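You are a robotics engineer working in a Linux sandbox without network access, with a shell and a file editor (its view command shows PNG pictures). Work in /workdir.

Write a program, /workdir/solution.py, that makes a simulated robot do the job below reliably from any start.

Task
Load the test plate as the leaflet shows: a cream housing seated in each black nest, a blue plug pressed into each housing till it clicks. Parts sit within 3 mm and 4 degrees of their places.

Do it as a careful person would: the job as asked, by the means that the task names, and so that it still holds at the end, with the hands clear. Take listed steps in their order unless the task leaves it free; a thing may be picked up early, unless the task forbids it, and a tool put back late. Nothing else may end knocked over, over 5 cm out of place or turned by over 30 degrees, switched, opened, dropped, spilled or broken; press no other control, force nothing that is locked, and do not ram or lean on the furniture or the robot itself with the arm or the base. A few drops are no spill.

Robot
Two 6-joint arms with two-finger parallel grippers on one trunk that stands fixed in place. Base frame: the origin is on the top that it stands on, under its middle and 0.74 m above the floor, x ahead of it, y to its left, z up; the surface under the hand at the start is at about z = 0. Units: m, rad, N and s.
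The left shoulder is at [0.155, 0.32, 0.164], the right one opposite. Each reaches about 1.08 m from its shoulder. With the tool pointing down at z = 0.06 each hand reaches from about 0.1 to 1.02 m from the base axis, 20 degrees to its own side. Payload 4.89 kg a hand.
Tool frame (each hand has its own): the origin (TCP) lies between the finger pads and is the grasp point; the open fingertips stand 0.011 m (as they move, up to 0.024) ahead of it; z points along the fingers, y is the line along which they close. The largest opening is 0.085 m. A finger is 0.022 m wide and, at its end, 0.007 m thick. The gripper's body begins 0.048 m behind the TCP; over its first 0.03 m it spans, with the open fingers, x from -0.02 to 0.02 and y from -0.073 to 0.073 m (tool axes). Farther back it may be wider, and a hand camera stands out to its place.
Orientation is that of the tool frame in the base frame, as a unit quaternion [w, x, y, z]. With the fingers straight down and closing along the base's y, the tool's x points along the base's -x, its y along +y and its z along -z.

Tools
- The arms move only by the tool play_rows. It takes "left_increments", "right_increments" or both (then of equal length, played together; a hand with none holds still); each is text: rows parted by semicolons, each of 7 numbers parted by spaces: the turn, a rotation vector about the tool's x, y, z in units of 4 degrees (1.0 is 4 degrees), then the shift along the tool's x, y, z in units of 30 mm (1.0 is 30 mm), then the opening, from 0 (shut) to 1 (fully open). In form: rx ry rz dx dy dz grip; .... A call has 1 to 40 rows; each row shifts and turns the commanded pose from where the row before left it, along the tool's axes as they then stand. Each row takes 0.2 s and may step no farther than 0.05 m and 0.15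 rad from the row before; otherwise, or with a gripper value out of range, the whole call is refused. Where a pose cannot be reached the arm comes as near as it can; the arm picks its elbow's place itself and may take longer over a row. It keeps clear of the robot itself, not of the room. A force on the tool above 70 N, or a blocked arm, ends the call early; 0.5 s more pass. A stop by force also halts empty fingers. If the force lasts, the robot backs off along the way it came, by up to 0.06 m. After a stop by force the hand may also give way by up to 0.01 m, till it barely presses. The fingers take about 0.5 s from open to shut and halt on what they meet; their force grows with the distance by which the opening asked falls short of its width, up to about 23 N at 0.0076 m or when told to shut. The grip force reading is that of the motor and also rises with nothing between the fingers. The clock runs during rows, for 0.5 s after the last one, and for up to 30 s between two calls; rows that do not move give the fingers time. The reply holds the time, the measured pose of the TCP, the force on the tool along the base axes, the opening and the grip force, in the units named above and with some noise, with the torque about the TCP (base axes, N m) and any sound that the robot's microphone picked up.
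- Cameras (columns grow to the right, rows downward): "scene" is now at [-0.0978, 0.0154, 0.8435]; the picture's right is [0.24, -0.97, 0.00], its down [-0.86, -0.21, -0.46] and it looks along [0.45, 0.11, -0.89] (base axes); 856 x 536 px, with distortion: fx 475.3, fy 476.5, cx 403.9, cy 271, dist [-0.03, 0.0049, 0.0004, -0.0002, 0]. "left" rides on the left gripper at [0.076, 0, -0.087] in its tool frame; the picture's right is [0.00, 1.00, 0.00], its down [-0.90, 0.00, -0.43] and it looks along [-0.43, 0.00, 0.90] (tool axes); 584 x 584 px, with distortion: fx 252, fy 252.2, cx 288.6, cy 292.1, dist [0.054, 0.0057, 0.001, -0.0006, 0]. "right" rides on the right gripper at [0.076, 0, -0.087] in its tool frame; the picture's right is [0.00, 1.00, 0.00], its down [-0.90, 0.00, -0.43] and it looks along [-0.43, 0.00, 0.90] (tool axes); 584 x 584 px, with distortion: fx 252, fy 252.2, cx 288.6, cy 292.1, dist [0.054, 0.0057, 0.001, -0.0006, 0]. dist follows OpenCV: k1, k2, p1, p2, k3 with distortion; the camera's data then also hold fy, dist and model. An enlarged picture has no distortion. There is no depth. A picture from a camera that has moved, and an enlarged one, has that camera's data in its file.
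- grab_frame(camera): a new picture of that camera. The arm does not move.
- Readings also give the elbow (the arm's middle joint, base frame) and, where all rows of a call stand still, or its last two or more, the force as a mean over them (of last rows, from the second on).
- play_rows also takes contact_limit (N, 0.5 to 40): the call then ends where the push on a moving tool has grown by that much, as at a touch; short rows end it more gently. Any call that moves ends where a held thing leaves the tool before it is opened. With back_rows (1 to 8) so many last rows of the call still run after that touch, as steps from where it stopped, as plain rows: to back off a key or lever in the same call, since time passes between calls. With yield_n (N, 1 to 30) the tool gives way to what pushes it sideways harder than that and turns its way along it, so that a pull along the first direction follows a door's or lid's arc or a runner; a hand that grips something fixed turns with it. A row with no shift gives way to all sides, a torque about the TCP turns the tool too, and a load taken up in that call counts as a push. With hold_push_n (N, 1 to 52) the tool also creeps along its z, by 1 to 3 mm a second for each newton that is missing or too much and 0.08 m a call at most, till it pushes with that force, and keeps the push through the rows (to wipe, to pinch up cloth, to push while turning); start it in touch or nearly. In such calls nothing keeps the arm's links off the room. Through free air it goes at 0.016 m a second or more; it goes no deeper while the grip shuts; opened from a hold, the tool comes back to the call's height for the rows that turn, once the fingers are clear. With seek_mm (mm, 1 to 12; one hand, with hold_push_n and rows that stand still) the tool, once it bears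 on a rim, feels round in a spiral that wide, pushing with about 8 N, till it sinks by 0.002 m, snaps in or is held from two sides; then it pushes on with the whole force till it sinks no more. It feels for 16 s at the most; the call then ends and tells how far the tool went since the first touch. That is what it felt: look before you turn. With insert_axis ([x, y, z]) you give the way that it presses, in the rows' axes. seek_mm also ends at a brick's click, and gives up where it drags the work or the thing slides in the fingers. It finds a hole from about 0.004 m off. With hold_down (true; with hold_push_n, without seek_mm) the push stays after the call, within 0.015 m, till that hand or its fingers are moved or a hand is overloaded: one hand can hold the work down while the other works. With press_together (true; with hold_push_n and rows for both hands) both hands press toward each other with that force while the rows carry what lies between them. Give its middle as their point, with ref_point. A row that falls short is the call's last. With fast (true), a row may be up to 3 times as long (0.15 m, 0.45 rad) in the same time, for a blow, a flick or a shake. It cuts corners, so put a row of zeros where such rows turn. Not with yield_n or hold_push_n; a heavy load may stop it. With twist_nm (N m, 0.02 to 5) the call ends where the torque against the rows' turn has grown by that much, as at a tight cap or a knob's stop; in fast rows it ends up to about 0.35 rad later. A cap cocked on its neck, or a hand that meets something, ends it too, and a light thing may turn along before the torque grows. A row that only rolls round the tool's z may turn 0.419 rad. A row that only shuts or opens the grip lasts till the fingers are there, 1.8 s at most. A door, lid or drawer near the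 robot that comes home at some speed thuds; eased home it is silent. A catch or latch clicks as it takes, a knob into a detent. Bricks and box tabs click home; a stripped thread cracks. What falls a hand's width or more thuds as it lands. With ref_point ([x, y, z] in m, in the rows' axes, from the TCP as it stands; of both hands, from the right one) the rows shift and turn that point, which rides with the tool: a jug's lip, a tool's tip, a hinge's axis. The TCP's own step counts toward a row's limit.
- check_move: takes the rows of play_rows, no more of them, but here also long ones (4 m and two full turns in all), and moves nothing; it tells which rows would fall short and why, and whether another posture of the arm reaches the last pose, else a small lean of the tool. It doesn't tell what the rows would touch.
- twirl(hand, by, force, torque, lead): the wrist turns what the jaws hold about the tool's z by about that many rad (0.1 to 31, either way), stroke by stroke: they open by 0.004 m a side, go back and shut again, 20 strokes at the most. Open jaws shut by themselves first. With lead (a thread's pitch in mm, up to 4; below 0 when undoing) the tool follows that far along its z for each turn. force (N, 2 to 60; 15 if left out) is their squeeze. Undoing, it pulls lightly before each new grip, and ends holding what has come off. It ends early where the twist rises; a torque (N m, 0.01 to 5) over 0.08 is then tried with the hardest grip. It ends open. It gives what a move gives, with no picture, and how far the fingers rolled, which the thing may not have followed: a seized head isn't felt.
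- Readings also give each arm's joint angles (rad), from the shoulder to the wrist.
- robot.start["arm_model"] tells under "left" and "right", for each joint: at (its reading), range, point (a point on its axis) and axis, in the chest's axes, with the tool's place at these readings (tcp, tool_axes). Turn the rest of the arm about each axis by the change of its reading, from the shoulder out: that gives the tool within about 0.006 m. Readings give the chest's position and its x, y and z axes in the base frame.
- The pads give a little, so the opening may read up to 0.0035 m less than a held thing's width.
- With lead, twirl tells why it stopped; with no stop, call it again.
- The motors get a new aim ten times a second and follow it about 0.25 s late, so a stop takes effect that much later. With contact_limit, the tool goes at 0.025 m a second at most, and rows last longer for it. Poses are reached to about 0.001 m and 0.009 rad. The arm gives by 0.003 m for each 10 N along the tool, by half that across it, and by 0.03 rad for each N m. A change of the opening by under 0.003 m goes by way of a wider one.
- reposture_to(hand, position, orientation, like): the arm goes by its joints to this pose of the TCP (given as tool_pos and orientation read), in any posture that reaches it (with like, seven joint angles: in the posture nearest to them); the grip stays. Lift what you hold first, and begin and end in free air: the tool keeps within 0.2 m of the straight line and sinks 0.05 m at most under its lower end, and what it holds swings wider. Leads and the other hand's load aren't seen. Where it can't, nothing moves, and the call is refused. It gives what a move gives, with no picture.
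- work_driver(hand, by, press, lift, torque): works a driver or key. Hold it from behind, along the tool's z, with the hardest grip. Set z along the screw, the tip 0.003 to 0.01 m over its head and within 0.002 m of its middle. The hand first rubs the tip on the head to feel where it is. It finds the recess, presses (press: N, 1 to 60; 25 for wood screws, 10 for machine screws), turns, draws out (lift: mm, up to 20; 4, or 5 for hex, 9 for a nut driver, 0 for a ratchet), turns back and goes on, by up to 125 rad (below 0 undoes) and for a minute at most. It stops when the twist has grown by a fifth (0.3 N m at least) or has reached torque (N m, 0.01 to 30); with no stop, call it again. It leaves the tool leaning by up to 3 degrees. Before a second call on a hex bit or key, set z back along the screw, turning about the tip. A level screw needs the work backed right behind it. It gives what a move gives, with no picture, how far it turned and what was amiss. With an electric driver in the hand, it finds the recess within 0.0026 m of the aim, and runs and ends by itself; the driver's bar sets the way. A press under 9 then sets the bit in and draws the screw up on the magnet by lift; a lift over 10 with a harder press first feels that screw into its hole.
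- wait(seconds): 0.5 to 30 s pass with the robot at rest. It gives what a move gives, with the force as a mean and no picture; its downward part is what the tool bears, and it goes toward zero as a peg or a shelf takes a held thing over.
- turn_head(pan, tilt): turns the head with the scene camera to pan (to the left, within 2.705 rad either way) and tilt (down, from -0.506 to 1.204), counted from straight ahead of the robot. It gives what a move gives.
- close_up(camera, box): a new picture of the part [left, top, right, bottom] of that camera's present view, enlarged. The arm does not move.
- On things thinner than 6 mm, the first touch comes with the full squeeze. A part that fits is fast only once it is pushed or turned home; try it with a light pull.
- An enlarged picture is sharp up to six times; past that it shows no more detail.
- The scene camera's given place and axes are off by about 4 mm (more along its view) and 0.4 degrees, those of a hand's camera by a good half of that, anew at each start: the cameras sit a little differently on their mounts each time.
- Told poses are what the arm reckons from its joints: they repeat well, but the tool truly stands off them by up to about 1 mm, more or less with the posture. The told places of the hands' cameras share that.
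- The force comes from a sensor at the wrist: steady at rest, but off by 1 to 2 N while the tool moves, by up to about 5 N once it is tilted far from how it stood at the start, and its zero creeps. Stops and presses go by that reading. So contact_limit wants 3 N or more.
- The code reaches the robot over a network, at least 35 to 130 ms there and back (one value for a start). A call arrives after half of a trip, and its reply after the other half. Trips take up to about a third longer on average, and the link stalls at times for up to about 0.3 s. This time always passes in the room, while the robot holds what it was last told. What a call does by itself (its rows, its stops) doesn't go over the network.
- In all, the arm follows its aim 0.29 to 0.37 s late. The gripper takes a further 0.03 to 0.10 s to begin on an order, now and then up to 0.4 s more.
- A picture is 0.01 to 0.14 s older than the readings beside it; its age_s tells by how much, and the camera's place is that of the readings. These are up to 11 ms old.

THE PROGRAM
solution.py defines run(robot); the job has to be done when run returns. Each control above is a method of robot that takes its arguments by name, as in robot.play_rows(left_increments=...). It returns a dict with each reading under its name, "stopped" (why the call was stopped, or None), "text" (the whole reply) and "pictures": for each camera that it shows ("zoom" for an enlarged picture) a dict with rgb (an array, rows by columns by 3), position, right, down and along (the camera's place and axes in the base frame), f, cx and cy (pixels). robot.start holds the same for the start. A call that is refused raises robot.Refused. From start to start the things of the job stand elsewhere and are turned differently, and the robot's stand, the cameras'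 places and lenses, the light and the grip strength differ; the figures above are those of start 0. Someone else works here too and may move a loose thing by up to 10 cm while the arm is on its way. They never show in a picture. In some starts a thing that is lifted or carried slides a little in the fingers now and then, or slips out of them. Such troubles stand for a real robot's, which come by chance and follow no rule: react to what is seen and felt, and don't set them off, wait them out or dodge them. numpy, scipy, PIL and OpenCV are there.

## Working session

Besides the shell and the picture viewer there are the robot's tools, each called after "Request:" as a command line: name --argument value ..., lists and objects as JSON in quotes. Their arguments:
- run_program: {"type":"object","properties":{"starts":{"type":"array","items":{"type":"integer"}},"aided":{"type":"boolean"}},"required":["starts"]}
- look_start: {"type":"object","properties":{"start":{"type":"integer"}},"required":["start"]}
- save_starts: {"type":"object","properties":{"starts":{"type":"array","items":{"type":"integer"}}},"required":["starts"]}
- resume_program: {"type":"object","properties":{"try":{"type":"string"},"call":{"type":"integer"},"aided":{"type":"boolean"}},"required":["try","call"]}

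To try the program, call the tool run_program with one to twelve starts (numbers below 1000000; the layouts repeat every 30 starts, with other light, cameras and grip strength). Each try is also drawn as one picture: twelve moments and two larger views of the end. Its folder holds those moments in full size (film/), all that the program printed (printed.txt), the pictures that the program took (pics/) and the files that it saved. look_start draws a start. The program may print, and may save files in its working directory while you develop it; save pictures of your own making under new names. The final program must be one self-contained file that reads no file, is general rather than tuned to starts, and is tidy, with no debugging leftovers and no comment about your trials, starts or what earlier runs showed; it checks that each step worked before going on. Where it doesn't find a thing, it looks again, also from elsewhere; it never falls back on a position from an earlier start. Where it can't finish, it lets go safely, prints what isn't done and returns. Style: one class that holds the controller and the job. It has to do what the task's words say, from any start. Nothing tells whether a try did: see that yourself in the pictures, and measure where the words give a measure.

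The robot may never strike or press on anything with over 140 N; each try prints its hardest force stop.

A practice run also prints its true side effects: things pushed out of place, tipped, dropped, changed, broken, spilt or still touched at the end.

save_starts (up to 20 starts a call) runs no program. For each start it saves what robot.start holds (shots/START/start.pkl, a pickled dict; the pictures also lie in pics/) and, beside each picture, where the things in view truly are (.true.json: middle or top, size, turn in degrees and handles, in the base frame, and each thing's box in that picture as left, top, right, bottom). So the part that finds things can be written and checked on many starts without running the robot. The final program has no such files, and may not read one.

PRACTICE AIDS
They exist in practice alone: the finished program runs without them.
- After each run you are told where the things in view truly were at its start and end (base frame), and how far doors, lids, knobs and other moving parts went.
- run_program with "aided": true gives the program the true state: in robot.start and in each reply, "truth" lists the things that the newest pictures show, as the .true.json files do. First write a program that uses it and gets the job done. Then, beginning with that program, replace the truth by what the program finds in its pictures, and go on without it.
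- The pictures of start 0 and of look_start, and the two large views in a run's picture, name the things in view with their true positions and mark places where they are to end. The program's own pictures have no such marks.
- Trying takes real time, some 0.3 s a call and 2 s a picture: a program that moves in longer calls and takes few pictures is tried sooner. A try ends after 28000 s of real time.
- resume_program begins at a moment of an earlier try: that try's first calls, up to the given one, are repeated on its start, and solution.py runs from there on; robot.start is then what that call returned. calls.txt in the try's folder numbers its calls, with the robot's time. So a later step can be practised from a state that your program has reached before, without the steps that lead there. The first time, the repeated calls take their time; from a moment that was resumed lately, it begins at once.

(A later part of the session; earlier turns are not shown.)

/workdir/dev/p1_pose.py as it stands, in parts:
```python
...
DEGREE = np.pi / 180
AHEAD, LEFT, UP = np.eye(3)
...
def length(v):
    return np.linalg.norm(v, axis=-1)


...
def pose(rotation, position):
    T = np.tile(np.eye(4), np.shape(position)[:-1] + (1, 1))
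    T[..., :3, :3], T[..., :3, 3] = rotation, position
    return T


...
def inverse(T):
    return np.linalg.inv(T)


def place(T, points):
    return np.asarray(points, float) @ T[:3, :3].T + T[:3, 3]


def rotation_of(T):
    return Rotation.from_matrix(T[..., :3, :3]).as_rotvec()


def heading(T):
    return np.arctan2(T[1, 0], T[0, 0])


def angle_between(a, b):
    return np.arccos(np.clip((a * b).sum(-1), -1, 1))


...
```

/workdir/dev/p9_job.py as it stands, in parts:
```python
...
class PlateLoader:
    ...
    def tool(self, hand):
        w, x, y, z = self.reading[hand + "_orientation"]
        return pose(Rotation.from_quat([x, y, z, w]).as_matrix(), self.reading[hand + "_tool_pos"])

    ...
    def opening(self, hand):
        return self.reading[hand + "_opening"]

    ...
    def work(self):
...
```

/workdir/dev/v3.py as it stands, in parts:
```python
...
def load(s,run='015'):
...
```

```bash
cd /workdir/dev; cat p5_fit.py p6_kind.py p7_plan.py
```

```text
# ---------------------------------------------------------------- finding things

def level_grid(low, high, cell, height):
    """Points of a level grid: rows along y, columns along x."""
    x, y = np.meshgrid(np.arange(low[0], high[0], cell), np.arange(low[1], high[1], cell))
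    return np.dstack([x, y, np.full(x.shape, height)])


def colour_on(grid, view, colour):
    """The colour that a view shows at grid points (0 where hidden), and where it shows them."""
    pixels, depth = project(view, grid)
    clear = sample(view.clear, pixels) * (depth > 0.02)
    return sample(view.colours[colour], pixels) * clear, clear


def search(model, starts, views, colour, reach):
    """Slides the model's outline from each start pose over the views, level and up to reach.

    Gives for each start the best match (1 if perfect) and the pose that has it.
    """
    middles = np.array([place(T, model.middle) for T in starts])
    centre, size = middles.mean(0), length(model.size)
    cell, rim = min(size / 60, 5 * MM), 11
    half = int(0.7 * size / cell) + rim // 2
    span = cell * (half + np.ceil(np.divide(reach, cell)) * np.ones(2))
    grid = level_grid(centre[:2] - span, centre[:2] + span + cell / 2, cell, centre[2])
    scores, seen = np.zeros((len(starts), *(np.array(grid.shape[:2]) - 2 * half)), np.float32), 0.0
    for view in views:
        shown, clear = colour_on(grid, view, colour)
        if clear.mean() < 0.1:
            continue
        seen += 1
        for score, T in zip(scores, starts):
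            inside = np.zeros((2 * half + 1,) * 2, np.float32)
            for points in solids_of(model, T):
                cast = view.eye + (points - view.eye) * (view.eye[2] - centre[2]) / (view.eye[2] - points[:, 2:])
                fill(inside, (cast - centre)[:, :2] / cell + half, 1)
            ring = cv2.dilate(inside, np.ones((rim, rim))) - inside
            template = inside / max(inside.sum(), 1) - ring / max(ring.sum(), 1)
            score += cv2.matchTemplate(shown - clear / 2, template, cv2.TM_CCORR)
    found = []
    for score, T in zip(scores, starts):
        row, column = np.unravel_index(score.argmax(), score.shape)
        found.append((score.max() / max(seen, 1), shift(*grid[row + half, column + half] - centre) @ T))
    return found


def hidden(model, points, eye):
    """Which points lie behind the model, as seen from the eye (all in the model's frame)."""
    result = np.zeros(len(points), bool)
    for planes in model.planes:
        near = points @ planes[:, :3].T + planes[:, 3] + 0.25 * MM
        far = eye @ planes[:, :3].T + planes[:, 3] + 0.25 * MM
        with np.errstate(divide="ignore", invalid="ignore"):
            crossing = near / (near - far)
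        enter = np.where(near > far, crossing, 0).max(1, initial=0)
        leave = np.where(near < far, crossing, 1).min(1, initial=1)
        result |= enter < leave
    return result


def visible_edges(model, T, view, outline_only):
    """Edge points that the view shows, each with the way across its edge (base frame)."""
    points, along, first, second, sharp = np.split(model.edges, (3, 6, 9, 12), axis=1)
    eye = place(inverse(T), view.eye)
    facing = [(normal * (eye - points)).sum(1) > 0 for normal in (first, second)]
    keep = np.flatnonzero((facing[0] != facing[1]) | (facing[0] & (sharp[:, 0] > outline_only)))
    across = np.cross(along[keep], unit(eye - points[keep]))
    pixels, _ = project(view, place(T, points[keep]))
    usable = (sample(view.clear, pixels[None])[0] > 0.99) & (length(across) > 0.25)
    points, normals, across = points[keep[usable]], (first + second)[keep[usable]], unit(across[usable])
    across *= np.where((across * normals).sum(1) < 0, -1, 1)[:, None]
    seen = ~hidden(model, points, eye)
    if outline_only:
        seen[seen] = ~hidden(model, (points + 1.5 * MM * across)[seen], eye)
    return place(T, points[seen]), across[seen] @ T[:3, :3].T


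def find_edges(model, T, view, reach, colour):
    """Searches across each visible edge of the model for the edge in the picture.

    With a colour, only the outline counts, where that colour ends. Gives the points, the ways
    across, how far off the picture's edges lie, how clear they are (0 to 1) and the pixel size.
    """
    points, across = visible_edges(model, T, view, colour is not None)
    if len(points) < 6:
        return points[:0], across[:0], *np.zeros((3, 0))
    pixel = project(view, points)[1] / view.focal[0]
    step = max(0.7 * np.median(pixel), reach / 16)
    count = int(reach / step) + 4
    offsets = np.arange(-count, count + 1) * step
    pixels, _ = project(view, points[:, None] + offsets[:, None] * across[:, None])
    if colour:
        slope = ndimage.gaussian_filter1d(sample(view.colours[colour], pixels), 1.2, axis=1, order=1)
        strength = np.maximum(-slope, 0) / 0.12
    else:
        strength = length(ndimage.gaussian_filter1d(sample(view.tones, pixels), 1.0, axis=1, order=1)) / 0.035
    before, here, after = strength[:, :-2], strength[:, 1:-1], strength[:, 2:]
    clarity = here ** 2 / (1 + here ** 2) * ((here > before) & (here >= after))
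    best = np.argmax(clarity * np.exp(-(offsets[1:-1] / max(reach, 2 * step)) ** 2), axis=1)
    before, here, after, clarity = (a[np.arange(len(best)), best] for a in (before, here, after, clarity))
    between = 0.5 * (before - after) / np.minimum(before - 2 * here + after, -1e-6)
    return points, across, offsets[1:-1][best] + step * np.clip(between, -1, 1), clarity, pixel


def fit(model, start, views, spread, reaches, colour=None, frame=np.eye(4)):
    """Moves the model from its start pose onto the edges in the views, once for each reach (mm).

    spread is the doubt about the start (three turns, three shifts, on the frame's axes). With a
    colour, the long reaches go by its outline. Gives the pose and the share of edges that agree.
    """
    T, agreement, axes = start, 0.0, frame[:3, :3]
    for reach in np.multiply(reaches, MM):
        points, across, offsets, clarity, pixel = map(np.concatenate, zip(
            *(find_edges(model, T, view, reach, colour if reach > 4 * MM else None) for view in views)))
        if len(points) < 12:
            return T, 0.0
        middle = place(T, model.middle)
        effect = np.hstack([np.cross(points - middle, across) @ axes, across @ axes])
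        moved = np.r_[rotation_of(T @ inverse(start)) @ axes, (middle - place(start, model.middle)) @ axes]
        stiffness = (max(reach, 2 * MM, 2 * np.median(pixel)) / np.asarray(spread)) ** 2
        change = np.zeros(6)
        for share in (1, 0.5, 0.33, 0.25, 0.25):
            error = (offsets - effect @ change) / np.maximum(reach * share, pixel / 2)
            weight = clarity / (1 + error ** 2) ** 2
            change = np.linalg.solve(effect.T * weight @ effect + np.diag(stiffness),
                                     effect.T * weight @ offsets - stiffness * moved)
        T = shift(*middle + axes @ change[3:]) @ turn(*axes @ change[:3]) @ shift(*-middle) @ T
        error = (offsets - effect @ change) / np.maximum(max(reach / 2, 0.6 * MM), 0.7 * pixel)
        agreement = np.mean(np.minimum(2 * clarity, 1) * np.exp(-error ** 2))
    return T, agreement


WIDE = (12, 8, 5, 4, 3, 2, 2, 1.5, 1.2)
FINE = (4, 3, 2, 2, 1.5, 1.2, 1.2)


def shown_share(model, T, view):
    """How much of the model lies in the clear part of the view."""
    pixels, depth = project(view, place(T, model.points))
    return np.mean(sample(view.clear, pixels[None])[0] * (depth > 0.02))


def best_views(model, T, views, count):
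    """The views that show the model largest and most completely."""
    worth = [shown_share(model, T, view) ** 3 * np.sqrt(view.focal[0]) / length(view.eye - T[:3, 3]) for view in views]
    return [views[k] for k in np.argsort(worth)[::-1][:count]]


def resting(model, T):
    """The pose T, moved so that the model stands on the bench with its middle over the origin."""
    return shift(*-place(T, model.middle)[:2], -place(T, model.points)[:, 2].min()) @ T


def refit(kind, start, views, spread=(0.15, 0.15, 0.2, 0.02, 0.02, 0.008), frame=np.eye(4)):
    """The pose of a part that lies about at start, and how well it explains the views (0 to 1)."""
    T, agreement = fit(kind.model, start, best_views(kind.model, start, views, 1), spread, WIDE, kind.colour, frame)
    return T, agreement * search(kind.model, [T], views, kind.colour, 2 * MM)[0][0]


def identify(kind, spot, views, reach):
    """The pose in which a part lies near a spot, whichever way up, and how well it explains the views."""
    model = kind.model
    starts = [shift(*spot[:2]) @ turn(z=yaw) @ rest for rest, yaws in kind.rests
              for yaw in np.arange(yaws) * 2 * np.pi / yaws]
    views = best_views(model, starts[0], views, 3)
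    found = [(match * (1 if T[2, 2] > 0.9 else 0.85), T) for match, T in search(model, starts, views, kind.colour, reach)]
    found.sort(key=lambda pair: -pair[0])
    tried, results = [], [(starts[0], 0.0)]
    for match, start in found:
        if match < max(0.13, 0.6 * found[0][0]) or len(tried) == 8:
            break
        if all(apart(start, other)[1] > 0.6 for other in tried):
            tried.append(start)
            results.append(refit(kind, start, views))
    return max(results, key=lambda pair: pair[1] * (1 if pair[0][2, 2] > 0.9 else 0.85))


CELL = 4 * MM
BENCH = level_grid((-0.24, -0.5), (0.84, 1.12), CELL, 0.0)


def likely_spots(kind, views, allowed):
    """Allowed places where the views agree on a patch of the kind's colour, the likeliest first."""
    shown, clear = np.sum([colour_on(BENCH + UP * kind.core, view, kind.colour) for view in views], 0)
    share = shown / (clear + 0.3)
    width = kind.model.size.min() / CELL
    score = ndimage.gaussian_filter(share, 0.25 * width) - ndimage.gaussian_filter(share, 2 * width)
    peaks = (score == ndimage.maximum_filter(score, int(1.5 * width))) & (score > 0.15) & allowed
    return BENCH[peaks][np.argsort(-score[peaks])]


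def find_plate(views):
    """The plate's pose and how well it fits, by its three black nests."""
    starts = [shift(0.35, 0.3) @ turn(z=yaw) for yaw in np.arange(-40, 41, 4) * DEGREE]
    match, start = max(search(NEST_TOPS, starts, views, "black", (0.3, 0.6)), key=lambda pair: pair[0])
    T, agreement = fit(PLATE, start, best_views(PLATE, start, views, 2),
                       (0.002, 0.002, 0.1, 0.02, 0.02, 0.001), (10, 8, 6, 4, 3, 3))
    return T, agreement * (match > 0.15)


def find_leaflet(views, plate):
    """The pose of the leaflet behind the plate and how well it fits."""
    starts = [shift(*plate[:2, 3] + (0.17, 0)) @ turn(z=yaw) for yaw in np.arange(-24, 25, 3) * DEGREE]
    _, start = max(search(BOARD_FOOT, starts, views, "white", (0.11, 0.25)), key=lambda pair: pair[0])
    views = best_views(BOARD, start, views, 4)
    return max((fit(BOARD, start @ shift(y=aside), views, (0.002, 0.002, 0.1, 0.02, 0.03, 0.001),
                    (30, 20, 12, 8, 5, 4), "white") for aside in np.arange(-3, 4) * 0.03), key=lambda pair: pair[1])


# ---------------------------------------------------------------- the two kinds of part

QUARTER = np.pi / 2


def pinch(point, frame, width, cost, spare=27.0, inset=8.0, aside=0.0):
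    """A grasp along the frame's -z, closing along its y, on a point inset from the fingertips (mm)."""
    tool = shift(*np.multiply(point, MM)) @ frame @ DOWN @ shift(aside * MM, 0, inset * MM - fingertip(width * MM))
    return Record(tool=tool, width=width * MM, opening=min((width + spare) * MM, WIDEST), cost=cost)


def fits_round(grasp, model):
    """Whether the gripper has room round the part, both open and shut."""
    def gap(opening):
        balls = gripper_balls(opening)
        return room_gaps(place(grasp.tool, balls[:, :3]), balls[:, 3], [solid(model.boxes)]).min()
    return gap(grasp.opening) > 2 * MM and gap(grasp.width) > -2.5 * MM


def housing_grasps():
    """Across the flat sides from any way round, and from foot to tube for one that lies on its side.

    For narrow places there are grasps from above all along the housing, with the hand only just open.
    """
    sides = [(6, 42), (-8, 42), (20, 42), (6, 52), (-12, 54), (30, 52), (36, 40), (10, 26), (-35, 26), (-50, 26)]
    for pitch, flip in itertools.product(np.arange(24) * 15 * DEGREE, (0, np.pi)):
        frame = turn(y=pitch) @ turn(z=flip)
        across = [pinch((x, 0, z), frame, 51, np.hypot(x - 6, z - 42) / 60) for x, z in sides]
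        along = [pinch((x, 0, 51.5), turn(x=QUARTER) @ frame, 74, 0.5) for x in (-28, -40)]
        yield from [grasp for grasp in across if fits_round(grasp, HOUSING)][:3]
        yield from [grasp for grasp in along if fits_round(grasp, HOUSING)][:1]
    for x, flip in itertools.product(np.arange(-58, 67, 4), (0, np.pi)):
        z, width = (33, 51) if x < -20 else (48, 51) if x < 44 else (60, 36)
        grasp = pinch((x, 0, z), turn(z=flip), width, 0.6 + abs(x - 6) / 60, 13)
        if fits_round(grasp, HOUSING):
            yield grasp


def plug_grasps():
    """On the knob with the pads above the flange, and on the flange's rim for one that has toppled."""
    for pitch in np.arange(-5, 6) * 11 * DEGREE:
        aside = 8 * np.sin(pitch)
        inset = (7.5 - (11 - abs(aside)) * abs(np.sin(pitch))) / np.cos(pitch)
        yield pinch((0, 0, 20.5), turn(y=pitch), 18, 0, 27, inset, aside)
    for pitch in np.arange(4, 21) * 15 * DEGREE:
        yield pinch((0, 0, 8.75), turn(y=pitch), 29, 0.5, 20, 4)


def carried(balls, T):
    return np.c_[place(T, balls[:, :3]), balls[:, 3]]


def grasp_table(grasps, balls, spins):
    """The grasps as tables, repeated for each spin about z that leaves the part the same."""
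    grasps = [Record(**{**vars(grasp), "tool": turn(z=spin * 2 * np.pi / spins) @ grasp.tool})
              for spin, grasp in itertools.product(range(spins), grasps)]
    return Record(
        spins=spins, **{name: np.array([vars(grasp)[name] for grasp in grasps]) for name in vars(grasps[0])},
        open=np.array([gripper_balls(grasp.opening) for grasp in grasps]),
        shut=np.array([gripper_balls(grasp.width) for grasp in grasps]),
        loaded=np.array([np.vstack([gripper_balls(grasp.width), carried(balls, inverse(grasp.tool))])
                         for grasp in grasps]))


HOUSING_BALLS = np.array(block((-50, -17, 17, 50), (0,), (25, 52, 80))) @ np.eye(3, 4) * MM + (0, 0, 0, 0.026)
PLUG_BALLS = np.array([(0, 0, 13, 15)]) * MM

# rests: how a part may lie, each with the number of headings to try when looking for it.
# stands: how it may be put down on the bench, the most useful first.
HOUSINGS = Record(
    name="housing", model=HOUSING, colour="cream", core=0.035, hover=0.1, backing=0.015, wobble=0.0,
    balls=HOUSING_BALLS,
    boxes=np.array([[(-70.5, -26, 0), (46, 26, 67)], [(-73.5, -19, 51), (-27, 19, 89.5)],
                    [(-27, -14.5, 66), (10, 14.5, 80.6)], [(11.3, -15, 66), (47, 15, 86)],
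                    [(46, -18, 11), (73.5, 18, 67)], [(46, -13, 66), (73.5, 13, 93)],
                    [(38, 6, 85), (53, 12, 104.5)]]) * MM,
    grasps=grasp_table(housing_grasps(), HOUSING_BALLS, 1),
    rests=[(resting(HOUSING, T), 24) for T in (
        turn(), turn(y=QUARTER), turn(x=QUARTER), turn(x=-QUARTER), turn(y=-QUARTER), turn(x=np.pi))],
    stands=[(resting(HOUSING, T), 8) for T in (turn(), turn(y=QUARTER))])
PLUGS = Record(
    name="plug", model=PLUG, colour="blue", core=0.012, hover=0.08, backing=0.0, wobble=6 * DEGREE,
    balls=PLUG_BALLS,
    boxes=PLUG.boxes, grasps=grasp_table(plug_grasps(), PLUG_BALLS, 16),
    rests=[(resting(PLUG, T), yaws) for T, yaws in (
        (turn(), 1), (turn(y=110 * DEGREE), 16), (turn(y=55 * DEGREE), 16), (turn(y=np.pi), 1))],
    stands=[(resting(PLUG, turn(y=tilt * DEGREE)), yaws) for tilt, yaws in ((0, 1), (55, 6), (110, 6))])

# Where a housing sits on the plate, and a plug in its housing.
SEATS = [shift(-19.5 * MM, y * MM, 31 * MM) @ turn(z=np.pi) for y in NEST_Y]
PORT = shift(-4.9 * MM, 0, 72.5 * MM)


# ---------------------------------------------------------------- planning

def floor(height):
    return solid([[(-2, -2, -1), (2, 2, height)]])


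def obstacles_of(parts):
    return [solid(part.kind.boxes, part.pose, part.margin) for part in parts]


def new_part(kind, T, margin=0.0):
    """margin: how far off the pose may be; doubts: added to the cost of grasps that have failed."""
    return Record(kind=kind, pose=T, margin=margin, nest=None, handled=0, doubts=dict.fromkeys(SIDE, 0.0))


def fixtures_of(plate, leaflet, wall):
    """The plate, the leaflet, the wall, and the next work place to the right with its own leaflet."""
    border = plate[1, 3] - 0.38
    return [solid(PLATE.boxes, plate),
            solid([[(-0.004, -0.22, 0), (0.01, 0.22, 0.308)]], leaflet @ turn(y=np.arctan2(150, 264)), 0.004),
            solid([[(wall, -2, 0), (2, 2, 2)], [(plate[0, 3] - 0.14, -2, 0), (2, border, 0.14)],
                   [(wall - 0.25, -2, 0), (2, border, 0.28)]])]


def parkings(hand, swing, obstacles):
    """Upright postures out of the other arm's way: as the arm stands, then swung to either side."""
    low, high = free_swings(hand, swing, obstacles)
    others = np.clip([-0.8, -1.6, 0.6], min(low + 0.04, swing), max(high - 0.04, swing))
    return [hanging(hand, s, 0.27, 0.62) for s in [swing, *(s for s in np.unique(others) if abs(s - swing) > 0.1)]]


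def access(hand, kind, T, obstacles, swings, wanted=True):
    """What each wanted grasp costs this arm on a part at T (infinite where it fails), with its postures.

    The open hand has to get in and out along its own axis, and the part has to come up, either
    straight or back along the hand.
    """
    grasps = kind.grasps
    tools = T @ grasps.tool
    lean = angle_between(tools[:, :3, 2], -UP)

    def tested(cost, poses, balls, room):
        alive = np.flatnonzero(np.isfinite(cost))
        joints, cost = solve(hand, poses[alive]), cost.copy()
        joints[(joints[:, 0] < swings[0]) | (joints[:, 0] > swings[1])] = np.nan
        gaps = clearance(hand, joints, balls[alive], room)
        cost[alive] += np.where(gaps > 2 * MM, 0.1 * ramp(gaps, 0.025, 0) ** 2, np.inf)
        return cost

    joints = np.nan_to_num(solve(hand, tools))
    strain = np.maximum(0.25 - np.minimum(joints - JOINT_LOW, JOINT_HIGH - joints), 0).sum(1)
    cost = np.where(wanted & (lean < 63 * DEGREE), 1.2 * lean ** 2 + 0.4 * lean + 2 * strain, np.inf)
    cost = tested(cost, tools, grasps.shut, obstacles + [floor(0)])
    cost = tested(cost, tools, grasps.shut[:, -1:], [solid(kind.boxes, T)])
    for back in np.linspace(0, kind.hover, 4):
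        cost = tested(cost, tools @ shift(z=-back), grasps.open, obstacles + [floor(0)])
    cost = tested(cost, shift(z=0.025) @ tools, grasps.shut, obstacles)
    raised = shift(z=0.025) @ T @ shift(x=kind.backing) @ grasps.tool
    lifts = np.array([shift(z=0.03) @ raised, raised @ shift(z=-0.04), shift(z=0.11) @ tools])
    costs = np.array([tested(cost + 0.1 * number, lift, grasps.loaded, obstacles + [floor(0.02)])
                      for number, lift in enumerate(lifts)])
    return Record(cost=costs.min(0), joints=joints, lifts=lifts[costs.argmin(0), np.arange(len(tools))])


def plan_look(point, obstacles, postures, random):
    """A posture from which a hand's camera sees a point from near, with a parking for the other arm."""
    target = np.array([0.04, 0, 0.22])
    sight = np.linspace(CAMERA[:3, 3], target, 12)[4:8]
    balls = np.vstack([gripper_balls(WIDEST), np.c_[sight, [0.01] * len(sight)]])
    eighths = np.arange(8) * np.pi / 4
    tools = np.array([shift(*point) @ turn(z=way) @ turn(y=lean) @ turn(z=roll) @ DOWN @ shift(*-target)
                      for lean in (0.1, 0.35, 0.65) for way in eighths for roll in eighths])
    looks = []
    for hand, other in OTHER.items():
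        joints = solve(hand, tools)
        low, high = free_swings(hand, postures[hand][0], obstacles)
        joints[(joints[:, 0] < low) | (joints[:, 0] > high)] = np.nan
        costs = angle_between(tools[:, :3, 2], -UP) + 0.15 * length(joints - postures[hand])
        costs += 0.3 * random.random(len(costs))
        for parking in parkings(other, postures[other][0], obstacles):
            free = np.flatnonzero(clearance(hand, joints, balls, obstacles + arm_rods(other, parking)) > 0.015)
            if len(free):
                best = free[costs[free].argmin()]
                looks.append(Record(hand=hand, cost=costs[best], postures={hand: joints[best], other: parking}))
                break
    return min(looks, key=lambda look: look.cost, default=None)


def plan_moves(part, goals, obstacles, postures, hands=SIDE):
    """Ways to bring a part to one of the goal poses, the cheapest first.

    The obstacles leave the part out; postures tells how both arms stand. A plug may be taken at
    one spin and left at another.
    """
    kind, moves = part.kind, []
    own = obstacles_of([part])

    def by_spin(table):
        return table.reshape(kind.grasps.spins, -1, *table.shape[1:])

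    for hand in hands:
        other, present = OTHER[hand], postures[hand]
        before, after = (free_swings(hand, present[0], room) for room in (obstacles + own, obstacles))
        for number, parking in enumerate(parkings(other, postures[other][0], obstacles + own)):
            room = obstacles + arm_rods(other, parking)
            take = access(hand, kind, part.pose, room, before)
            outset = by_spin(take.cost + kind.grasps.cost + part.doubts[hand] + 0.05 * length(take.joints - present))
            wanted = np.tile(np.isfinite(outset).any(0), kind.grasps.spins)
            for goal in goals if wanted.any() else []:
                leave = access(hand, kind, goal, room, after, wanted)
                costs = outset[:, None] + by_spin(leave.cost) + 0.15 * (number > 0)
                costs += 0.08 * length(by_spin(take.joints)[:, None] - by_spin(leave.joints))
                *spins, grasp = np.unravel_index(costs.argmin(), costs.shape)
                first, second = np.multiply(spins, costs.shape[2]) + grasp
                if np.isfinite(costs.min()):
                    moves.append(Record(
                        part=part, goal=goal, hand=hand, cost=costs.min(), first=first, second=second,
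                        lift=take.lifts[first], hover=leave.lifts[second],
                        postures={hand: leave.joints[second], other: parking}))
            if any(move.hand == hand and move.cost < 0.9 for move in moves):
                break
    return sorted(moves, key=lambda move: move.cost)
```

```bash
cd /workdir/dev; cat t2.py lay.py sheet.py; ls ../runs; ls ../runs/016*; python3 -c "
import json;print(json.dumps(json.load(open('../shots/0/pics/000_scene.true.json')))[:2500])"
```

```text
exec(open('core.py').read());exec(open('p9_job.py').read())
import pickle,time,sys,glob
from lay import things
PL={0:(.304,.064),7:(.305,.114)}
for k,v in {(.355,.114):(1,8,9,10,18,21,23,26,27),(.355,.514):(2,28,29),(.355,.064):(3,13,20,24),(.305,.364):(4,14,15,22),(.355,.414):(5,6,11,17,19,25),(.355,.164):(12,16)}.items():
    for s in v: PL[s]=k
def hpose(t): return shift(*t['centre'])@turn(z=t['yaw']*DEGREE)@turn(y=-t['tilt']*DEGREE)@shift(z=-.052)
class Fake:
    def __init__(s,st): s.start=st
class Dry(PlateLoader):
    def play(self,hand,poses,**g):
        T=poses[-1];r=dict(self.reading);r[hand+'_tool_pos']=T[:3,3];x,y,z,w=Rotation.from_matrix(T[:3,:3]).as_quat();r[hand+'_orientation']=[w,x,y,z]
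        r[hand+'_opening']=self.grip[hand]*WIDEST;self.reading=r;self.n=getattr(self,'n',0)+len(poses);return True
def world(s):
    st=pickle.load(open(f'/workdir/shots/{s}/start.pkl','rb'));J=Dry(Fake(st));T=things(s)
    if s==28: T=T+[dict(name='test plug',centre=[.198,.445,.013],tilt=0)]
    for k,c,y in ((6,(.594,.497),-88),(14,(.561,.477),-86)):
        if s==k: T=T+[dict(name='leaflet',centre=[*c,.133],yaw=y)]
    P=J.plate=shift(*PL[s]);L=[t for t in T if t['name']=='leaflet' and abs(t['centre'][1]-P[1,3])<.3]
    L=shift(*L[0]['centre'][:2])@turn(z=(L[0]['yaw']+90)*DEGREE)@shift(-.0965) if L else P@shift(.18,.06)
    J.fixtures=fixtures_of(P,L,P[0,3]+.39)
    for t in T:
        if t['name']=='valve housing': J.parts.append(new_part(HOUSINGS,hpose(t),.006))
        if t['name']=='test plug': J.parts.append(new_part(PLUGS,shift(*t['centre'])@turn(x=t['tilt']*DEGREE)@shift(z=-.013),.006))
    R=BENCH-P[:3,3];x,y=R[...,0],R[...,1]
    J.bare=(x>-.42)&(x<.38)&(y<.42)&(y>-.33)&~((x>-.13)&(x<.075)&(abs(y)<.18))&~((BENCH[...,0]>L[0,3])&(abs(BENCH[...,1]-L[1,3])<.22))&~((abs(x+.03)<.11)&(abs(y+.25)<.06))&~((abs(x+.02)<.17)&(abs(y-.3)<.1))
    for p in J.parts: J.bare&=length((BENCH-p.pose[:3,3])[...,:2])>(.08 if p.kind is HOUSINGS else .02)
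    return J
def dry(J,s):
    t0=time.time();o=[]
    for h in SIDE:
        J.line(h,shift(z=.4-J.tool(h)[2,3])@J.tool(h))
    for n in range(14):
        if not J.open_places(): break
        m=J.choose_move()
        if m is None: o.append('NONE');break
        p,h,g=m.part,m.hand,m.part.kind.grasps
        lean=lambda T:round(angle_between(T[:3,2],-UP)/DEGREE)
        G=p.pose@g.tool[m.first];G2=m.goal@g.tool[m.second]
        o.append(f"{h[0].upper()}{p.kind.name[0]}({p.pose[0,3]*1000:.0f},{p.pose[1,3]*1000:.0f})>{m.nest if m.nest is not None else tuple(np.round(m.goal[:2,3]*1000).astype(int).tolist())}:{lean(G)}/{m.cost:.1f}")
        try:
            J.park(OTHER[h],m.postures[OTHER[h]]);J.set_grip(h,g.opening[m.first])
            J.travel(h,solve(h,G@shift(z=-p.kind.hover))[0]);J.set_grip(h,g.width[m.first]);J.line(h,m.lift)
            J.held=Record(hand=h,part=p,pose=inverse(g.tool[m.first]),width=0)
            J.travel(h,solve(h,m.hover)[0]);J.held=None;p.pose=m.goal;p.nest=m.nest;p.handled+=1;p.margin=.001
            J.set_grip(h,g.opening[m.first]);J.line(h,G2@shift(z=-p.kind.hover))
        except RuntimeError as e: o.append('!!'+str(e));break
    print(s,' '.join(o),J.n,round(time.time()-t0),flush=True)
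if __name__=='__main__':
    for s in map(int,sys.argv[1:]): dry(world(s),s)
import json,pickle,numpy as np
def things(s):
    T={}
    for c in ('scene','left','right'):
        for t in json.load(open(f'/workdir/shots/{s}/pics/000_{c}.true.json'))['things']:
            T[(t['name'],tuple(t['centre']))]=t
    return [T[k] for k in sorted(T)]
if __name__=='__main__':
  for s in range(30):
    o=[]
    for t in things(s):
        c=t['centre'];n={'valve housing':'H','test plug':'p','leaflet':'L','pocket tray':'T'}.get(t['name'],t['name'])
        o.append(f"{n}({c[0]*1000:.0f},{c[1]*1000:.0f}"+(f",{t['yaw']:.0f}" if n!='p' else '')+(f",t{t['tilt']}" if t['tilt']>2 else '')+")")
    print(s,' '.join(o))
import sys,pickle,cv2,numpy as np
def sheet(ims,out,cols=3,h=520):
    ims=[cv2.resize(i,(int(i.shape[1]*h/i.shape[0]),h),interpolation=cv2.INTER_AREA) for i in ims]
    w=max(i.shape[1] for i in ims);ims=[np.pad(i,((0,0),(0,w-i.shape[1]),(0,0))) for i in ims]
    while len(ims)%cols: ims.append(ims[0]*0)
    cv2.imwrite(out,np.vstack([np.hstack(ims[i:i+cols]) for i in range(0,len(ims),cols)])[:,:,::-1])
if __name__=='__main__':
    L=pickle.load(open(sys.argv[1]+'/log.pkl','rb'))
    ims=[]
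    for i,l in enumerate(L):
        if l['tag'] in sys.argv[2].split(','):
            im=l['pic']['rgb'].copy();cv2.putText(im,str(i),(5,30),0,1,(255,0,0),2);ims.append(im)
    sheet(ims,'/workdir/dev/a.png',int(sys.argv[3]) if len(sys.argv)>3 else 3,int(sys.argv[4]) if len(sys.argv)>4 else 520)
002_start1
004_start0
005_start24
006_start24
007_start24
007_start54
008_start23
009_start84
010_start84
011_start84
012_start36
012_start38
012_start40
012_start43
012_start44
012_start46
013_start37
014_start39
014_start40
014_start43
014_start46
015_start30
015_start38
015_start41
015_start44
015_start46
015_start51
015_start58
015_start59
016_start24
calls.txt
film
film.png
pics
printed.txt
probe.pkl
solution.py
{"time_s": 0.0, "things": [{"name": "valve housing", "centre": [0.104, 0.216, 0.052], "size": [0.148, 0.052, 0.104], "yaw": 8.0, "tilt": 0, "foot_top_z": [0.0, 0.104], "box": [292, 304, 337, 401]}, {"name": "valve housing", "centre": [0.307, 0.367, 0.06], "size": [0.148, 0.052, 0.104], "yaw": -91.0, "tilt": 0, "foot_top_z": [0.007, 0.113], "box": [282, 220, 316, 264]}, {"name": "valve housing", "centre": [0.483, 0.418, 0.057], "size": [0.148, 0.052, 0.104], "yaw": 0.0, "tilt": 7, "foot_top_z": [-0.003, 0.117], "box": [259, 122, 304, 199]}, {"name": "test plug", "centre": [0.361, -0.152, 0.017], "size": [0.029, 0.029, 0.026], "yaw": -5.0, "tilt": 0, "foot_top_z": [0.004, 0.03], "box": [532, 271, 547, 286]}, {"name": "test plug", "centre": [0.103, 0.02, 0.013], "size": [0.029, 0.029, 0.026], "yaw": 11.0, "tilt": 0, "foot_top_z": [0.0, 0.026], "box": [416, 379, 433, 393]}, {"name": "test plug", "centre": [0.158, -0.005, 0.013], "size": [0.029, 0.029, 0.026], "yaw": 151.0, "tilt": 0, "foot_top_z": [0.0, 0.026], "box": [437, 353, 453, 369]}, {"name": "leaflet", "centre":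 [0.527, 0.042, 0.133], "size": [0.42, 0.193, 0.265], "yaw": -90.0, "tilt": 0, "foot_top_z": [0.0, 0.265], "box": [351, 59, 601, 253]}, {"name": "pocket tray", "centre": [0.307, 0.365, 0.011], "size": [0.18, 0.296, 0.022], "yaw": -91.0, "tilt": 0, "foot_top_z": [0.0, 0.022], "box": [268, 184, 344, 326]}]}
```

```bash
cd /workdir/dev; cat > tap.py <<'EOF'


# ---- development tap (not part of the final program)
import pickle, time, traceback


class Tap:
    def __init__(s, robot):
        s.r, s.start, s.Refused, s.log, s.truth = robot, robot.start, robot.Refused, [], {}
        s.keep('start', {}, robot.start)

    def keep(s, name, args, reply):
        r = dict(reply)
        if r.get('pictures'):
            r['pictures'] = {c: {**p, 'rgb': cv2.imencode('.png', p['rgb'], [cv2.IMWRITE_PNG_COMPRESSION, 1])[1]} for c, p in r['pictures'].items()}
        s.log.append((name, args, r))
        if reply.get('truth'): s.truth = reply['truth']

    def __getattr__(s, name):
        def call(**args):
            reply = getattr(s.r, name)(**args)
            s.keep(name, args, reply)
            return reply
        return call


def mm(v): return np.round(np.asarray(v) * 1000, 1).tolist()


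class Dev(PlateLoader):
    notes = []

    def note(s, *a):
        s.notes.append(f"[{len(s.robot.log) - 1} t{s.reading['t']:.0f}] " + ' '.join(map(str, a)))

    def true_of(s, part):
        tr = s.robot.truth
        tr = tr.get('things', []) if isinstance(tr, dict) else tr
        c = place(part.pose, part.kind.model.middle)
        t = [t for t in tr if part.kind.name in t['name']]
        est = f"{part.kind.name}{mm(c)} y{heading(part.pose) / DEGREE:.1f} t{angle_between(part.pose[:3, 2], UP) / DEGREE:.1f}"
        if not t: return est
        t = min(t, key=lambda t: length(c - t['centre']))
        return est + f" | err{mm(c - t['centre'])} y{t['yaw']} t{t['tilt']}"

    def map_bench(s, views):
        ok = super().map_bench(views)
        s.note('plate', mm(s.plate[:3, 3]), round(heading(s.plate) / DEGREE, 1), ok, 'leaflet', mm(s.fixtures[1].pose[:3, 3]) if len(s.fixtures) > 1 else None)
        return ok

    def find_parts(s, views):
        n = list(s.parts)
        super().find_parts(views)
        for p in s.parts:
            if not any(p is q for q in n): s.note('found', s.true_of(p))

    def find_again(s, part, view):
        WORTHS.clear()
        try: super().find_again(part, view)
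        finally: s.note('again', s.true_of(part), WORTHS)

    def measure_held(s, view):
        WORTHS.clear(); before = s.held.pose
        try: super().measure_held(view)
        finally: s.note('held', s.true_of(s.held.part), WORTHS, 'moved', mm((s.held.pose - before)[:3, 3]), np.round(rotation_of(s.held.pose @ inverse(before)) / DEGREE, 1))

    def measure_plate(s, view):
        AGREE.clear()
        try:
            T = super().measure_plate(view)
            s.note('plate', mm(T[:3, 3]), np.round(rotation_of(T) / DEGREE, 2), AGREE)
            return T
        except RuntimeError:
            s.note('plate failed', AGREE); raise

    def choose_move(s):
        t = time.process_time(); m = super().choose_move()
        if m is None: s.note('NO MOVE')
        else:
            G = m.part.pose @ m.part.kind.grasps.tool[m.first]
            s.note('MOVE', m.hand, m.part.kind.name, mm(m.part.pose[:2, 3]), '>', m.nest, mm(m.goal[:2, 3]), f"cost {m.cost:.2f} lean {angle_between(G[:3, 2], -UP) / DEGREE:.0f} g{m.first} {time.process_time() - t:.1f}s")
        return m

    def play(s, hand, poses, **g):
        try:
            return super().play(hand, poses, **g)
        except RuntimeError as e:
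            s.note('PLAY', e, mm(s.tool(hand)[:3, 3]), s.reading[hand + '_ft_force']); raise
        finally:
            heard = [l for l in s.reading['text'].split('\n') if 'heard' in l]
            if len(poses) and (heard or (g and s.reading['stopped'])):
                s.note('  stop' if s.reading['stopped'] else '  ran', 'left', mm((s.tool(hand) - poses[-1])[:3, 3]), s.reading[hand + '_ft_force'], heard, list(g))

    def set_grip(s, hand, opening):
        super().set_grip(hand, opening)
        if opening == 0: s.note('  grip', s.opening(hand))

    def recover(s, *a):
        s.note('RECOVER', traceback.format_exc().strip().split('\n')[-1])
        return super().recover(*a)


WORTHS, AGREE = [], []
_refit, _fit = refit, fit


def refit(*a, **k):
    r = _refit(*a, **k); WORTHS.append(round(float(r[1]), 2)); return r


def fit(*a, **k):
    r = _fit(*a, **k); AGREE.append(round(float(r[1]), 2)); return r


def run(robot):
    tap = Tap(robot)
    job = Dev(tap)
    try:
        job.work()
    except Exception:
        job.note(traceback.format_exc()); print(traceback.format_exc()[-300:])
    finally:
        open('notes.txt', 'w').write('\n'.join(job.notes) + '\n')
        pickle.dump(tap.log, open('tap.pkl', 'wb'))
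EOF
cat > mk.sh <<'EOF'
cd /workdir/dev
cat p1_pose.py p2_shape.py p3_arm.py p4_see.py p5_fit.py p6_kind.py p7_plan.py > core.py
cat core.py p9_job.py > final.py
cat final.py tap.py > ../solution.py
EOF
sh mk.sh; cd ..; python3 -c "import solution"; python3 -c "
import pickle;s=pickle.load(open('/workdir/shots/0/start.pkl','rb'));print(s.keys())"
```

```text
dict_keys(['stopped', 'text', 't', 'left_tool_pos', 'left_orientation', 'left_ft_force', 'left_wrist_torque', 'left_opening', 'left_gripper_force', 'left_joint angles', 'left_elbow', 'right_tool_pos', 'right_orientation', 'right_ft_force', 'right_wrist_torque', 'right_opening', 'right_gripper_force', 'right_joint angles', 'right_elbow', 'chest position', 'chest axes', 'head pan, tilt', 'pictures', 'arm_model'])
```

Request:
run_program --starts '[30]' --aided true

```text
start 30: the program ran to its end; ended at 430 s after 165 calls; force stops 1, the hardest at 90 N; side effects: none; picture: runs/017_start30/film.png
truly, at the start (base frame, m): valve housing middle [0.104, 0.216, 0.052], turned 8.0 degrees; valve housing middle [0.307, 0.367, 0.06], turned -91.0 degrees; valve housing middle [0.483, 0.418, 0.057], turned 0.0 degrees; test plug middle [0.361, -0.152, 0.017], turned -5.0 degrees; test plug middle [0.103, 0.02, 0.013], turned 11.0 degrees; test plug middle [0.158, -0.005, 0.013], turned 151.0 degrees; leaflet middle [0.527, 0.042, 0.133], turned -90.0 degrees; pocket tray middle [0.307, 0.365, 0.011], turned -91.0 degrees
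truly, at the end (base frame, m): valve housing middle [0.283, 0.173, 0.083], turned 178.0 degrees; valve housing middle [0.07, -0.092, 0.051], turned -9.0 degrees; valve housing middle [-0.06, 0.137, 0.052], turned -90.0 degrees; test plug middle [0.361, -0.152, 0.017], turned -5.0 degrees; test plug middle [0.103, 0.02, 0.013], turned 11.0 degrees; test plug middle [0.158, -0.005, 0.013], turned 151.0 degrees
setback: a housing isn't seated
setback: a housing isn't seated
setback: the housing can't be taken as planned
setback: the housing can't be taken as planned
setback: the housing can't be taken as planned
setback: stopped in row 8 (left hand): the force on the tool passed its limit at 90 N (the readings are from after the stop); the commanded pose is now the measured one
setback: the housing can't be taken as planned
not done: no housing in nest 1
not done: no housing in nest 2
not done: no housing in nest 3
not done: no plug in nest 1
not done: no plug in nest 2
not done: no plug in nest 3
```

```bash
cd /workdir/runs/017_start30; cat notes.txt; ls pics | head -80 | tr '\n' ' '
```

```text
[13 t36] plate [304.6, 63.9, -0.4] -0.2 True leaflet [429.3, 44.7, 0.2]
[13 t36] found housing[107.5, 217.4, 56.1] y8.9 t2.6 | err[3.5, 1.4, 4.1] y8.0 t0
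[13 t36] found housing[305.5, 364.2, 57.5] y-92.5 t1.9 | err[-1.5, -2.8, -2.5] y-91.0 t0
[13 t36] found housing[483.8, 418.5, 60.7] y0.7 t6.3 | err[0.8, 0.5, 3.7] y0.0 t7
[13 t36] found plug[158.5, -5.2, 12.5] y-0.0 t0.5 | err[0.5, -0.2, -0.5] y151.0 t0
[13 t36] found plug[104.6, 20.3, 13.7] y0.3 t0.4 | err[1.6, 0.3, 0.7] y11.0 t0
[13 t36] found plug[361.5, -154.2, 13.6] y0.0 t1.5 | err[0.5, -2.2, -3.4] y-5.0 t0
[15 t43] plate [305.1, 63.8, -1.5] -0.1 True leaflet [429.1, 43.3, 0.5]
[15 t43] MOVE right housing [105.8, 219.1] > 0 [285.8, 173.8] cost 0.50 lean 3 g0 4.9s
[19 t55] again housing[103.8, 215.0, 50.5] y8.1 t0.3 | err[-0.2, -1.0, -1.5] y8.0 t0 [0.51]
[22 t64]   grip 0.0487
[25 t72] held housing[270.2, 175.4, 136.1] y179.7 t0.7 | err[0.2, 2.4, -2.9] y180.0 t0 [0.31] moved [0.4, -2.3, 1.2] [-0.4  0.7 -0.1]
[25 t72] plate [304.0, 68.5, -2.0] [ 0.06  0.06 -0.18] [0.77]
[28 t78]   stop left [-0.2, 0.3, 3.4] [0.1, 1.2, -0.1] [] ['contact_limit']
[31 t81] again housing[282.7, 179.0, 79.5] y179.8 t0.4 | err[-1.3, 3.0, -3.5] y180.0 t0 [0.41]
[31 t81] plate [303.9, 68.5, -1.8] [ 0.1   0.08 -0.15] [0.68]
[31 t81] RECOVER RuntimeError: a housing isn't seated
[33 t84] MOVE left housing [282.4, 178.9] > 0 [285.8, 173.8] cost 0.19 lean 0 g4 5.1s
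[37 t100] again housing[284.1, 177.3, 82.0] y-180.0 t0.6 | err[0.1, 1.3, -1.0] y180.0 t0 [0.43]
[40 t109]   grip 0.0487
[43 t112] held housing[271.1, 174.1, 135.4] y-179.7 t1.0 | err[0.1, 1.1, -0.6] y-180.0 t0 [0.25] moved [-1.5, 0.4, 0.7] [ 0.1 -0.7  0.1]
[43 t112] plate [304.1, 67.4, -0.7] [ 0.17 -0.01  0.22] [0.78]
[46 t118]   stop left [-0.1, -0.1, 5.0] [0.0, 0.1, -0.7] [] ['contact_limit']
[49 t122] again housing[284.4, 177.4, 82.4] y-179.1 t3.1 | err[1.4, 1.4, -0.6] y-179.0 t0 [0.37, 0.33, 0.17, 0.28, 0.31, 0.16, 0.22, 0.23, 0.16, 0.33, 0.17, 0.28, 0.31, 0.16, 0.22, 0.23, 0.16]
[49 t122] plate [304.1, 67.4, -0.6] [0.35 0.05 0.14] [0.7]
[49 t122] RECOVER RuntimeError: a housing isn't seated
[51 t126] MOVE right housing [287.3, 177.4] > 0 [285.8, 173.8] cost 0.18 lean 3 g4 4.8s
[55 t141] again housing[284.0, 175.5, 52.3] y-179.3 t178.5 | err[1.0, -0.5, -30.7] y-179.0 t0 [0.31, 0.26, 0.32, 0.15, 0.16, 0.19, 0.32, 0.15, 0.16, 0.26, 0.32, 0.15, 0.16, 0.19, 0.32, 0.15, 0.16]
[55 t141] RECOVER RuntimeError: the housing can't be taken as planned
[57 t146] MOVE right housing [303.8, 364.7] > None [120.0, -120.0] cost 0.34 lean 2 g4 7.1s
[60 t157] again housing[307.7, 368.2, 57.8] y-91.1 t1.5 | err[0.7, 1.2, -2.2] y-91.0 t0 [0.45]
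[63 t165]   grip 0.0487
[66 t174] held housing[122.1, -136.6, 107.5] y-89.6 t3.5 | err[1.1, -0.6, 0.5] y-90.0 t1 [0.21] moved [-1.5, -0.7, -2.2] [-0.1 -3.3  0. ]
[68 t179]   stop left [0.4, 0.3, 6.5] [0.2, 0.3, -1.6] [] ['contact_limit']
[71 t183] again housing[121.0, -121.4, 53.0] y-90.5 t3.6 | err[1.0, 1.6, 1.0] y-90.0 t0 [0.41]
[71 t183] MOVE left housing [478.2, 417.8] > None [-60.0, 140.0] cost 0.35 lean 6 g0 4.2s
[75 t197] again housing[482.1, 419.2, 58.7] y0.3 t7.5 | err[-1.9, 1.2, 1.7] y0.0 t7 [0.5]
[78 t205]   grip 0.0487
[81 t215] held housing[-60.2, 124.5, 105.7] y-90.0 t0.2 | err[-0.2, 1.5, -0.3] y-90.0 t1 [0.36] moved [-0.4, 0.3, 2.4] [ 0.  -0.1 -0.1]
[83 t220]   stop left [0.1, -0.3, 5.6] [-0.2, 0.0, 0.8] [] ['contact_limit']
[86 t223] again housing[-60.0, 138.3, 52.3] y-90.1 t0.2 | err[0.0, 1.3, 0.3] y-90.0 t0 [0.55]
[86 t223] MOVE left housing [121.0, -118.1] > None [100.0, -120.0] cost 0.24 lean 4 g0 3.5s
[88 t231] again housing[119.4, -122.2, 52.6] y-90.5 t0.5 | err[-0.6, 0.8, 0.6] y-90.0 t0 [0.58]
[91 t239]   grip 0.0487
[94 t244] held housing[110.7, -130.7, 105.3] y-45.4 t1.2 | err[-0.3, 1.3, -0.7] y-45.0 t0 [0.31] moved [1.2, -0.0, 1.9] [-0.   0.9 -0.1]
[96 t248]   stop left [0.1, -0.8, 5.2] [0.1, 0.1, 0.7] [] ['contact_limit']
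[99 t252] again housing[101.1, -121.1, 52.2] y-44.8 t0.3 | err[-0.9, 1.9, 0.2] y-45.0 t0 [0.58]
[99 t252] MOVE left housing [-59.8, 138.4] > None [-20.0, 140.0] cost 0.24 lean 0 g0 2.3s
[101 t259] again housing[-59.8, 138.0, 52.5] y-90.2 t0.2 | err[0.2, 1.0, 0.5] y-90.0 t0 [0.5]
[104 t266]   grip 0.0487
[107 t272] held housing[-9.6, 129.8, 106.5] y-45.2 t1.0 | err[-0.6, 0.8, -0.5] y-45.0 t0 [0.32] moved [1.5, 0.1, 0.7] [0.1 1.1 0.1]
[109 t276]   stop left [-0.3, -0.2, 5.2] [-0.3, -0.4, 2.1] [] ['contact_limit']
[112 t280] again housing[-19.0, 139.3, 52.2] y-44.7 t0.5 | err[-0.0, 1.3, 0.2] y-45.0 t0 [0.61]
[112 t280] MOVE left housing [282.7, 175.3] > None [540.0, 392.2] cost 3.64 lean 29 g73 3.5s
[114 t289] again housing[237.7, 175.2, 50.8] y-179.3 t175.9 | err[-45.3, -0.8, -32.2] y-179.0 t0 [0.19, 0.27, 0.16, 0.08, 0.12, 0.12, 0.08, 0.07, 0.09, 0.1, 0.1, 0.27, 0.15, 0.1, 0.09, 0.06, 0.12]
[116 t296] again housing[279.2, 179.4, 54.0] y-178.9 t177.5 | err[-3.8, 3.4, -29.0] y-179.0 t0 [0.21, 0.17, 0.14, 0.33, 0.27, 0.27, 0.17, 0.16, 0.12, 0.17, 0.14, 0.33, 0.27, 0.11, 0.27, 0.15, 0.12]
[118 t304] again housing[233.0, 175.0, 51.5] y-178.6 t174.7 | err[-50.0, -1.0, -31.5] y-179.0 t0 [0.18, 0.17, 0.28, 0.11, 0.08, 0.08, 0.13, 0.09, 0.08, 0.12, 0.12, 0.17, 0.28, 0.09, 0.12, 0.07, 0.07]
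[120 t312] again housing[280.4, 179.0, 54.2] y-0.2 t178.4 | err[-2.6, 3.0, -28.8] y-179.0 t0 [0.1, 0.13, 0.12, 0.24, 0.24, 0.19, 0.14, 0.08, 0.07, 0.13, 0.12, 0.24, 0.24, 0.21, 0.08, 0.14, 0.08]
[120 t312] RECOVER RuntimeError: the housing can't be taken as planned
[122 t316] MOVE right housing [280.3, 177.6] > None [-72.2, -140.0] cost 3.53 lean 30 g70 3.9s
[125 t329] again housing[311.4, 180.0, 52.4] y1.5 t179.0 | err[28.4, 4.0, -30.6] y-179.0 t0 [0.25, 0.17, 0.15, 0.26, 0.3, 0.08, 0.1, 0.12, 0.12, 0.17, 0.15, 0.26, 0.3, 0.08, 0.1, 0.12, 0.12]
[125 t329] RECOVER RuntimeError: the housing can't be taken as planned
[127 t333] MOVE left housing [101.4, -121.2] > 0 [285.8, 173.8] cost 2.34 lean 0 g139 4.3s
[131 t349] again housing[101.8, -121.6, 52.7] y-44.8 t0.9 | err[-0.2, 1.4, 0.7] y-45.0 t0 [0.53]
[134 t357]   grip 0.036
[137 t364] held housing[285.9, 173.2, 189.5] y179.8 t0.2 | err[-2.1, 0.2, -0.5] y180.0 t1 [0.29] moved [-0.7, -0.1, 1.3] [ 0.1  0.2 -0.1]
[137 t364] plate [303.8, 65.3, 0.4] [-0.01  0.03  0.15] [0.73]
[138 t366]   stop left [7.1, -1.0, 60.7] [0.3, 0.4, 2.0] [] ['contact_limit']
[139 t367]   stop left [3.3, -1.2, 84.2] [1.1, 0.5, -1.4] [] ['contact_limit']
[140 t368]   stop left [1.6, -1.7, 98.4] [1.1, 0.4, 0.6] [] ['contact_limit']
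[141 t370] PLAY stopped in row 8 (left hand): the force on the tool passed its limit at 90 N (the readings are from after the stop); the commanded pose is now the measured one [217.8, 172.5, 178.6] [-0.3, -0.5, 5.9]
[141 t370] RECOVER RuntimeError: stopped in row 8 (left hand): the force on the tool passed its limit at 90 N (the readings are from after the stop); the commanded pose is now the measured one
[146 t384] MOVE left housing [103.9, -124.2] > 0 [285.8, 173.8] cost 2.32 lean 1 g137 4.3s
[148 t390] again housing[64.2, -87.4, 51.0] y-10.5 t178.4 | err[-5.8, 4.6, -0.0] y-9.0 t11 [0.04, 0.17, 0.18, 0.09, 0.14, 0.13, 0.15, 0.02, 0.28, 0.17, 0.18, 0.09, 0.14, 0.13, -0.02, 0.15, 0.28]
[148 t390] RECOVER RuntimeError: the housing can't be taken as planned
[150 t394] MOVE left housing [-18.6, 139.3] > None [-60.0, 140.0] cost 0.25 lean 0 g0 3.4s
[153 t402] again housing[-19.2, 138.8, 52.1] y-44.8 t0.6 | err[-0.2, 0.8, 0.1] y-45.0 t0 [0.56]
[156 t410]   grip 0.0487
[159 t414] held housing[-61.0, 125.0, 107.0] y-89.9 t1.6 | err[0.0, 1.0, -0.0] y-90.0 t1 [0.31] moved [2.0, -0.1, 0.3] [ 0.   1.6 -0.1]
[161 t419]   stop left [0.1, -0.6, 5.9] [0.1, 0.5, 0.3] [] ['contact_limit']
[164 t423] again housing[-59.4, 137.9, 52.3] y-89.9 t0.5 | err[0.6, 0.9, 0.3] y-90.0 t0 [0.6]
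[164 t423] NO MOVE
000_left.json 000_left.png 000_right.json 000_right.png 000_scene.json 000_scene.png 007_left.json 007_left.png 010_left.json 010_left.png 011_scene.json 011_scene.png 015_right.json 015_right.png 018_right.json 018_right.png 021_right.json 021_right.png 026_right.json 026_right.png 035_right.json 035_right.png 042_right.json 042_right.png 051_left.json 051_left.png 058_left.json 058_left.png 066_left.json 066_left.png 073_right.json 073_right.png 080_right.json 080_right.png 088_right.json 088_right.png 093_right.json 093_right.png 098_left.json 098_left.png 106_left.json 106_left.png 111_left.json 111_left.png 114_left.json 114_left.png 121_left.json 121_left.png 126_left.json 126_left.png 129_left.json 129_left.png 135_left.json 135_left.png 141_left.json 141_left.png 143_left.json 143_left.png 146_left.json 146_left.png 148_left.json 148_left.png 150_left.json 150_left.png 157_right.json 157_right.png 164_left.json 164_left.png 170_left.json 170_left.png 183_left.json 183_left.png 188_left.json 188_left.png 195_left.json 195_left.png 200_left.json 200_left.png 
```

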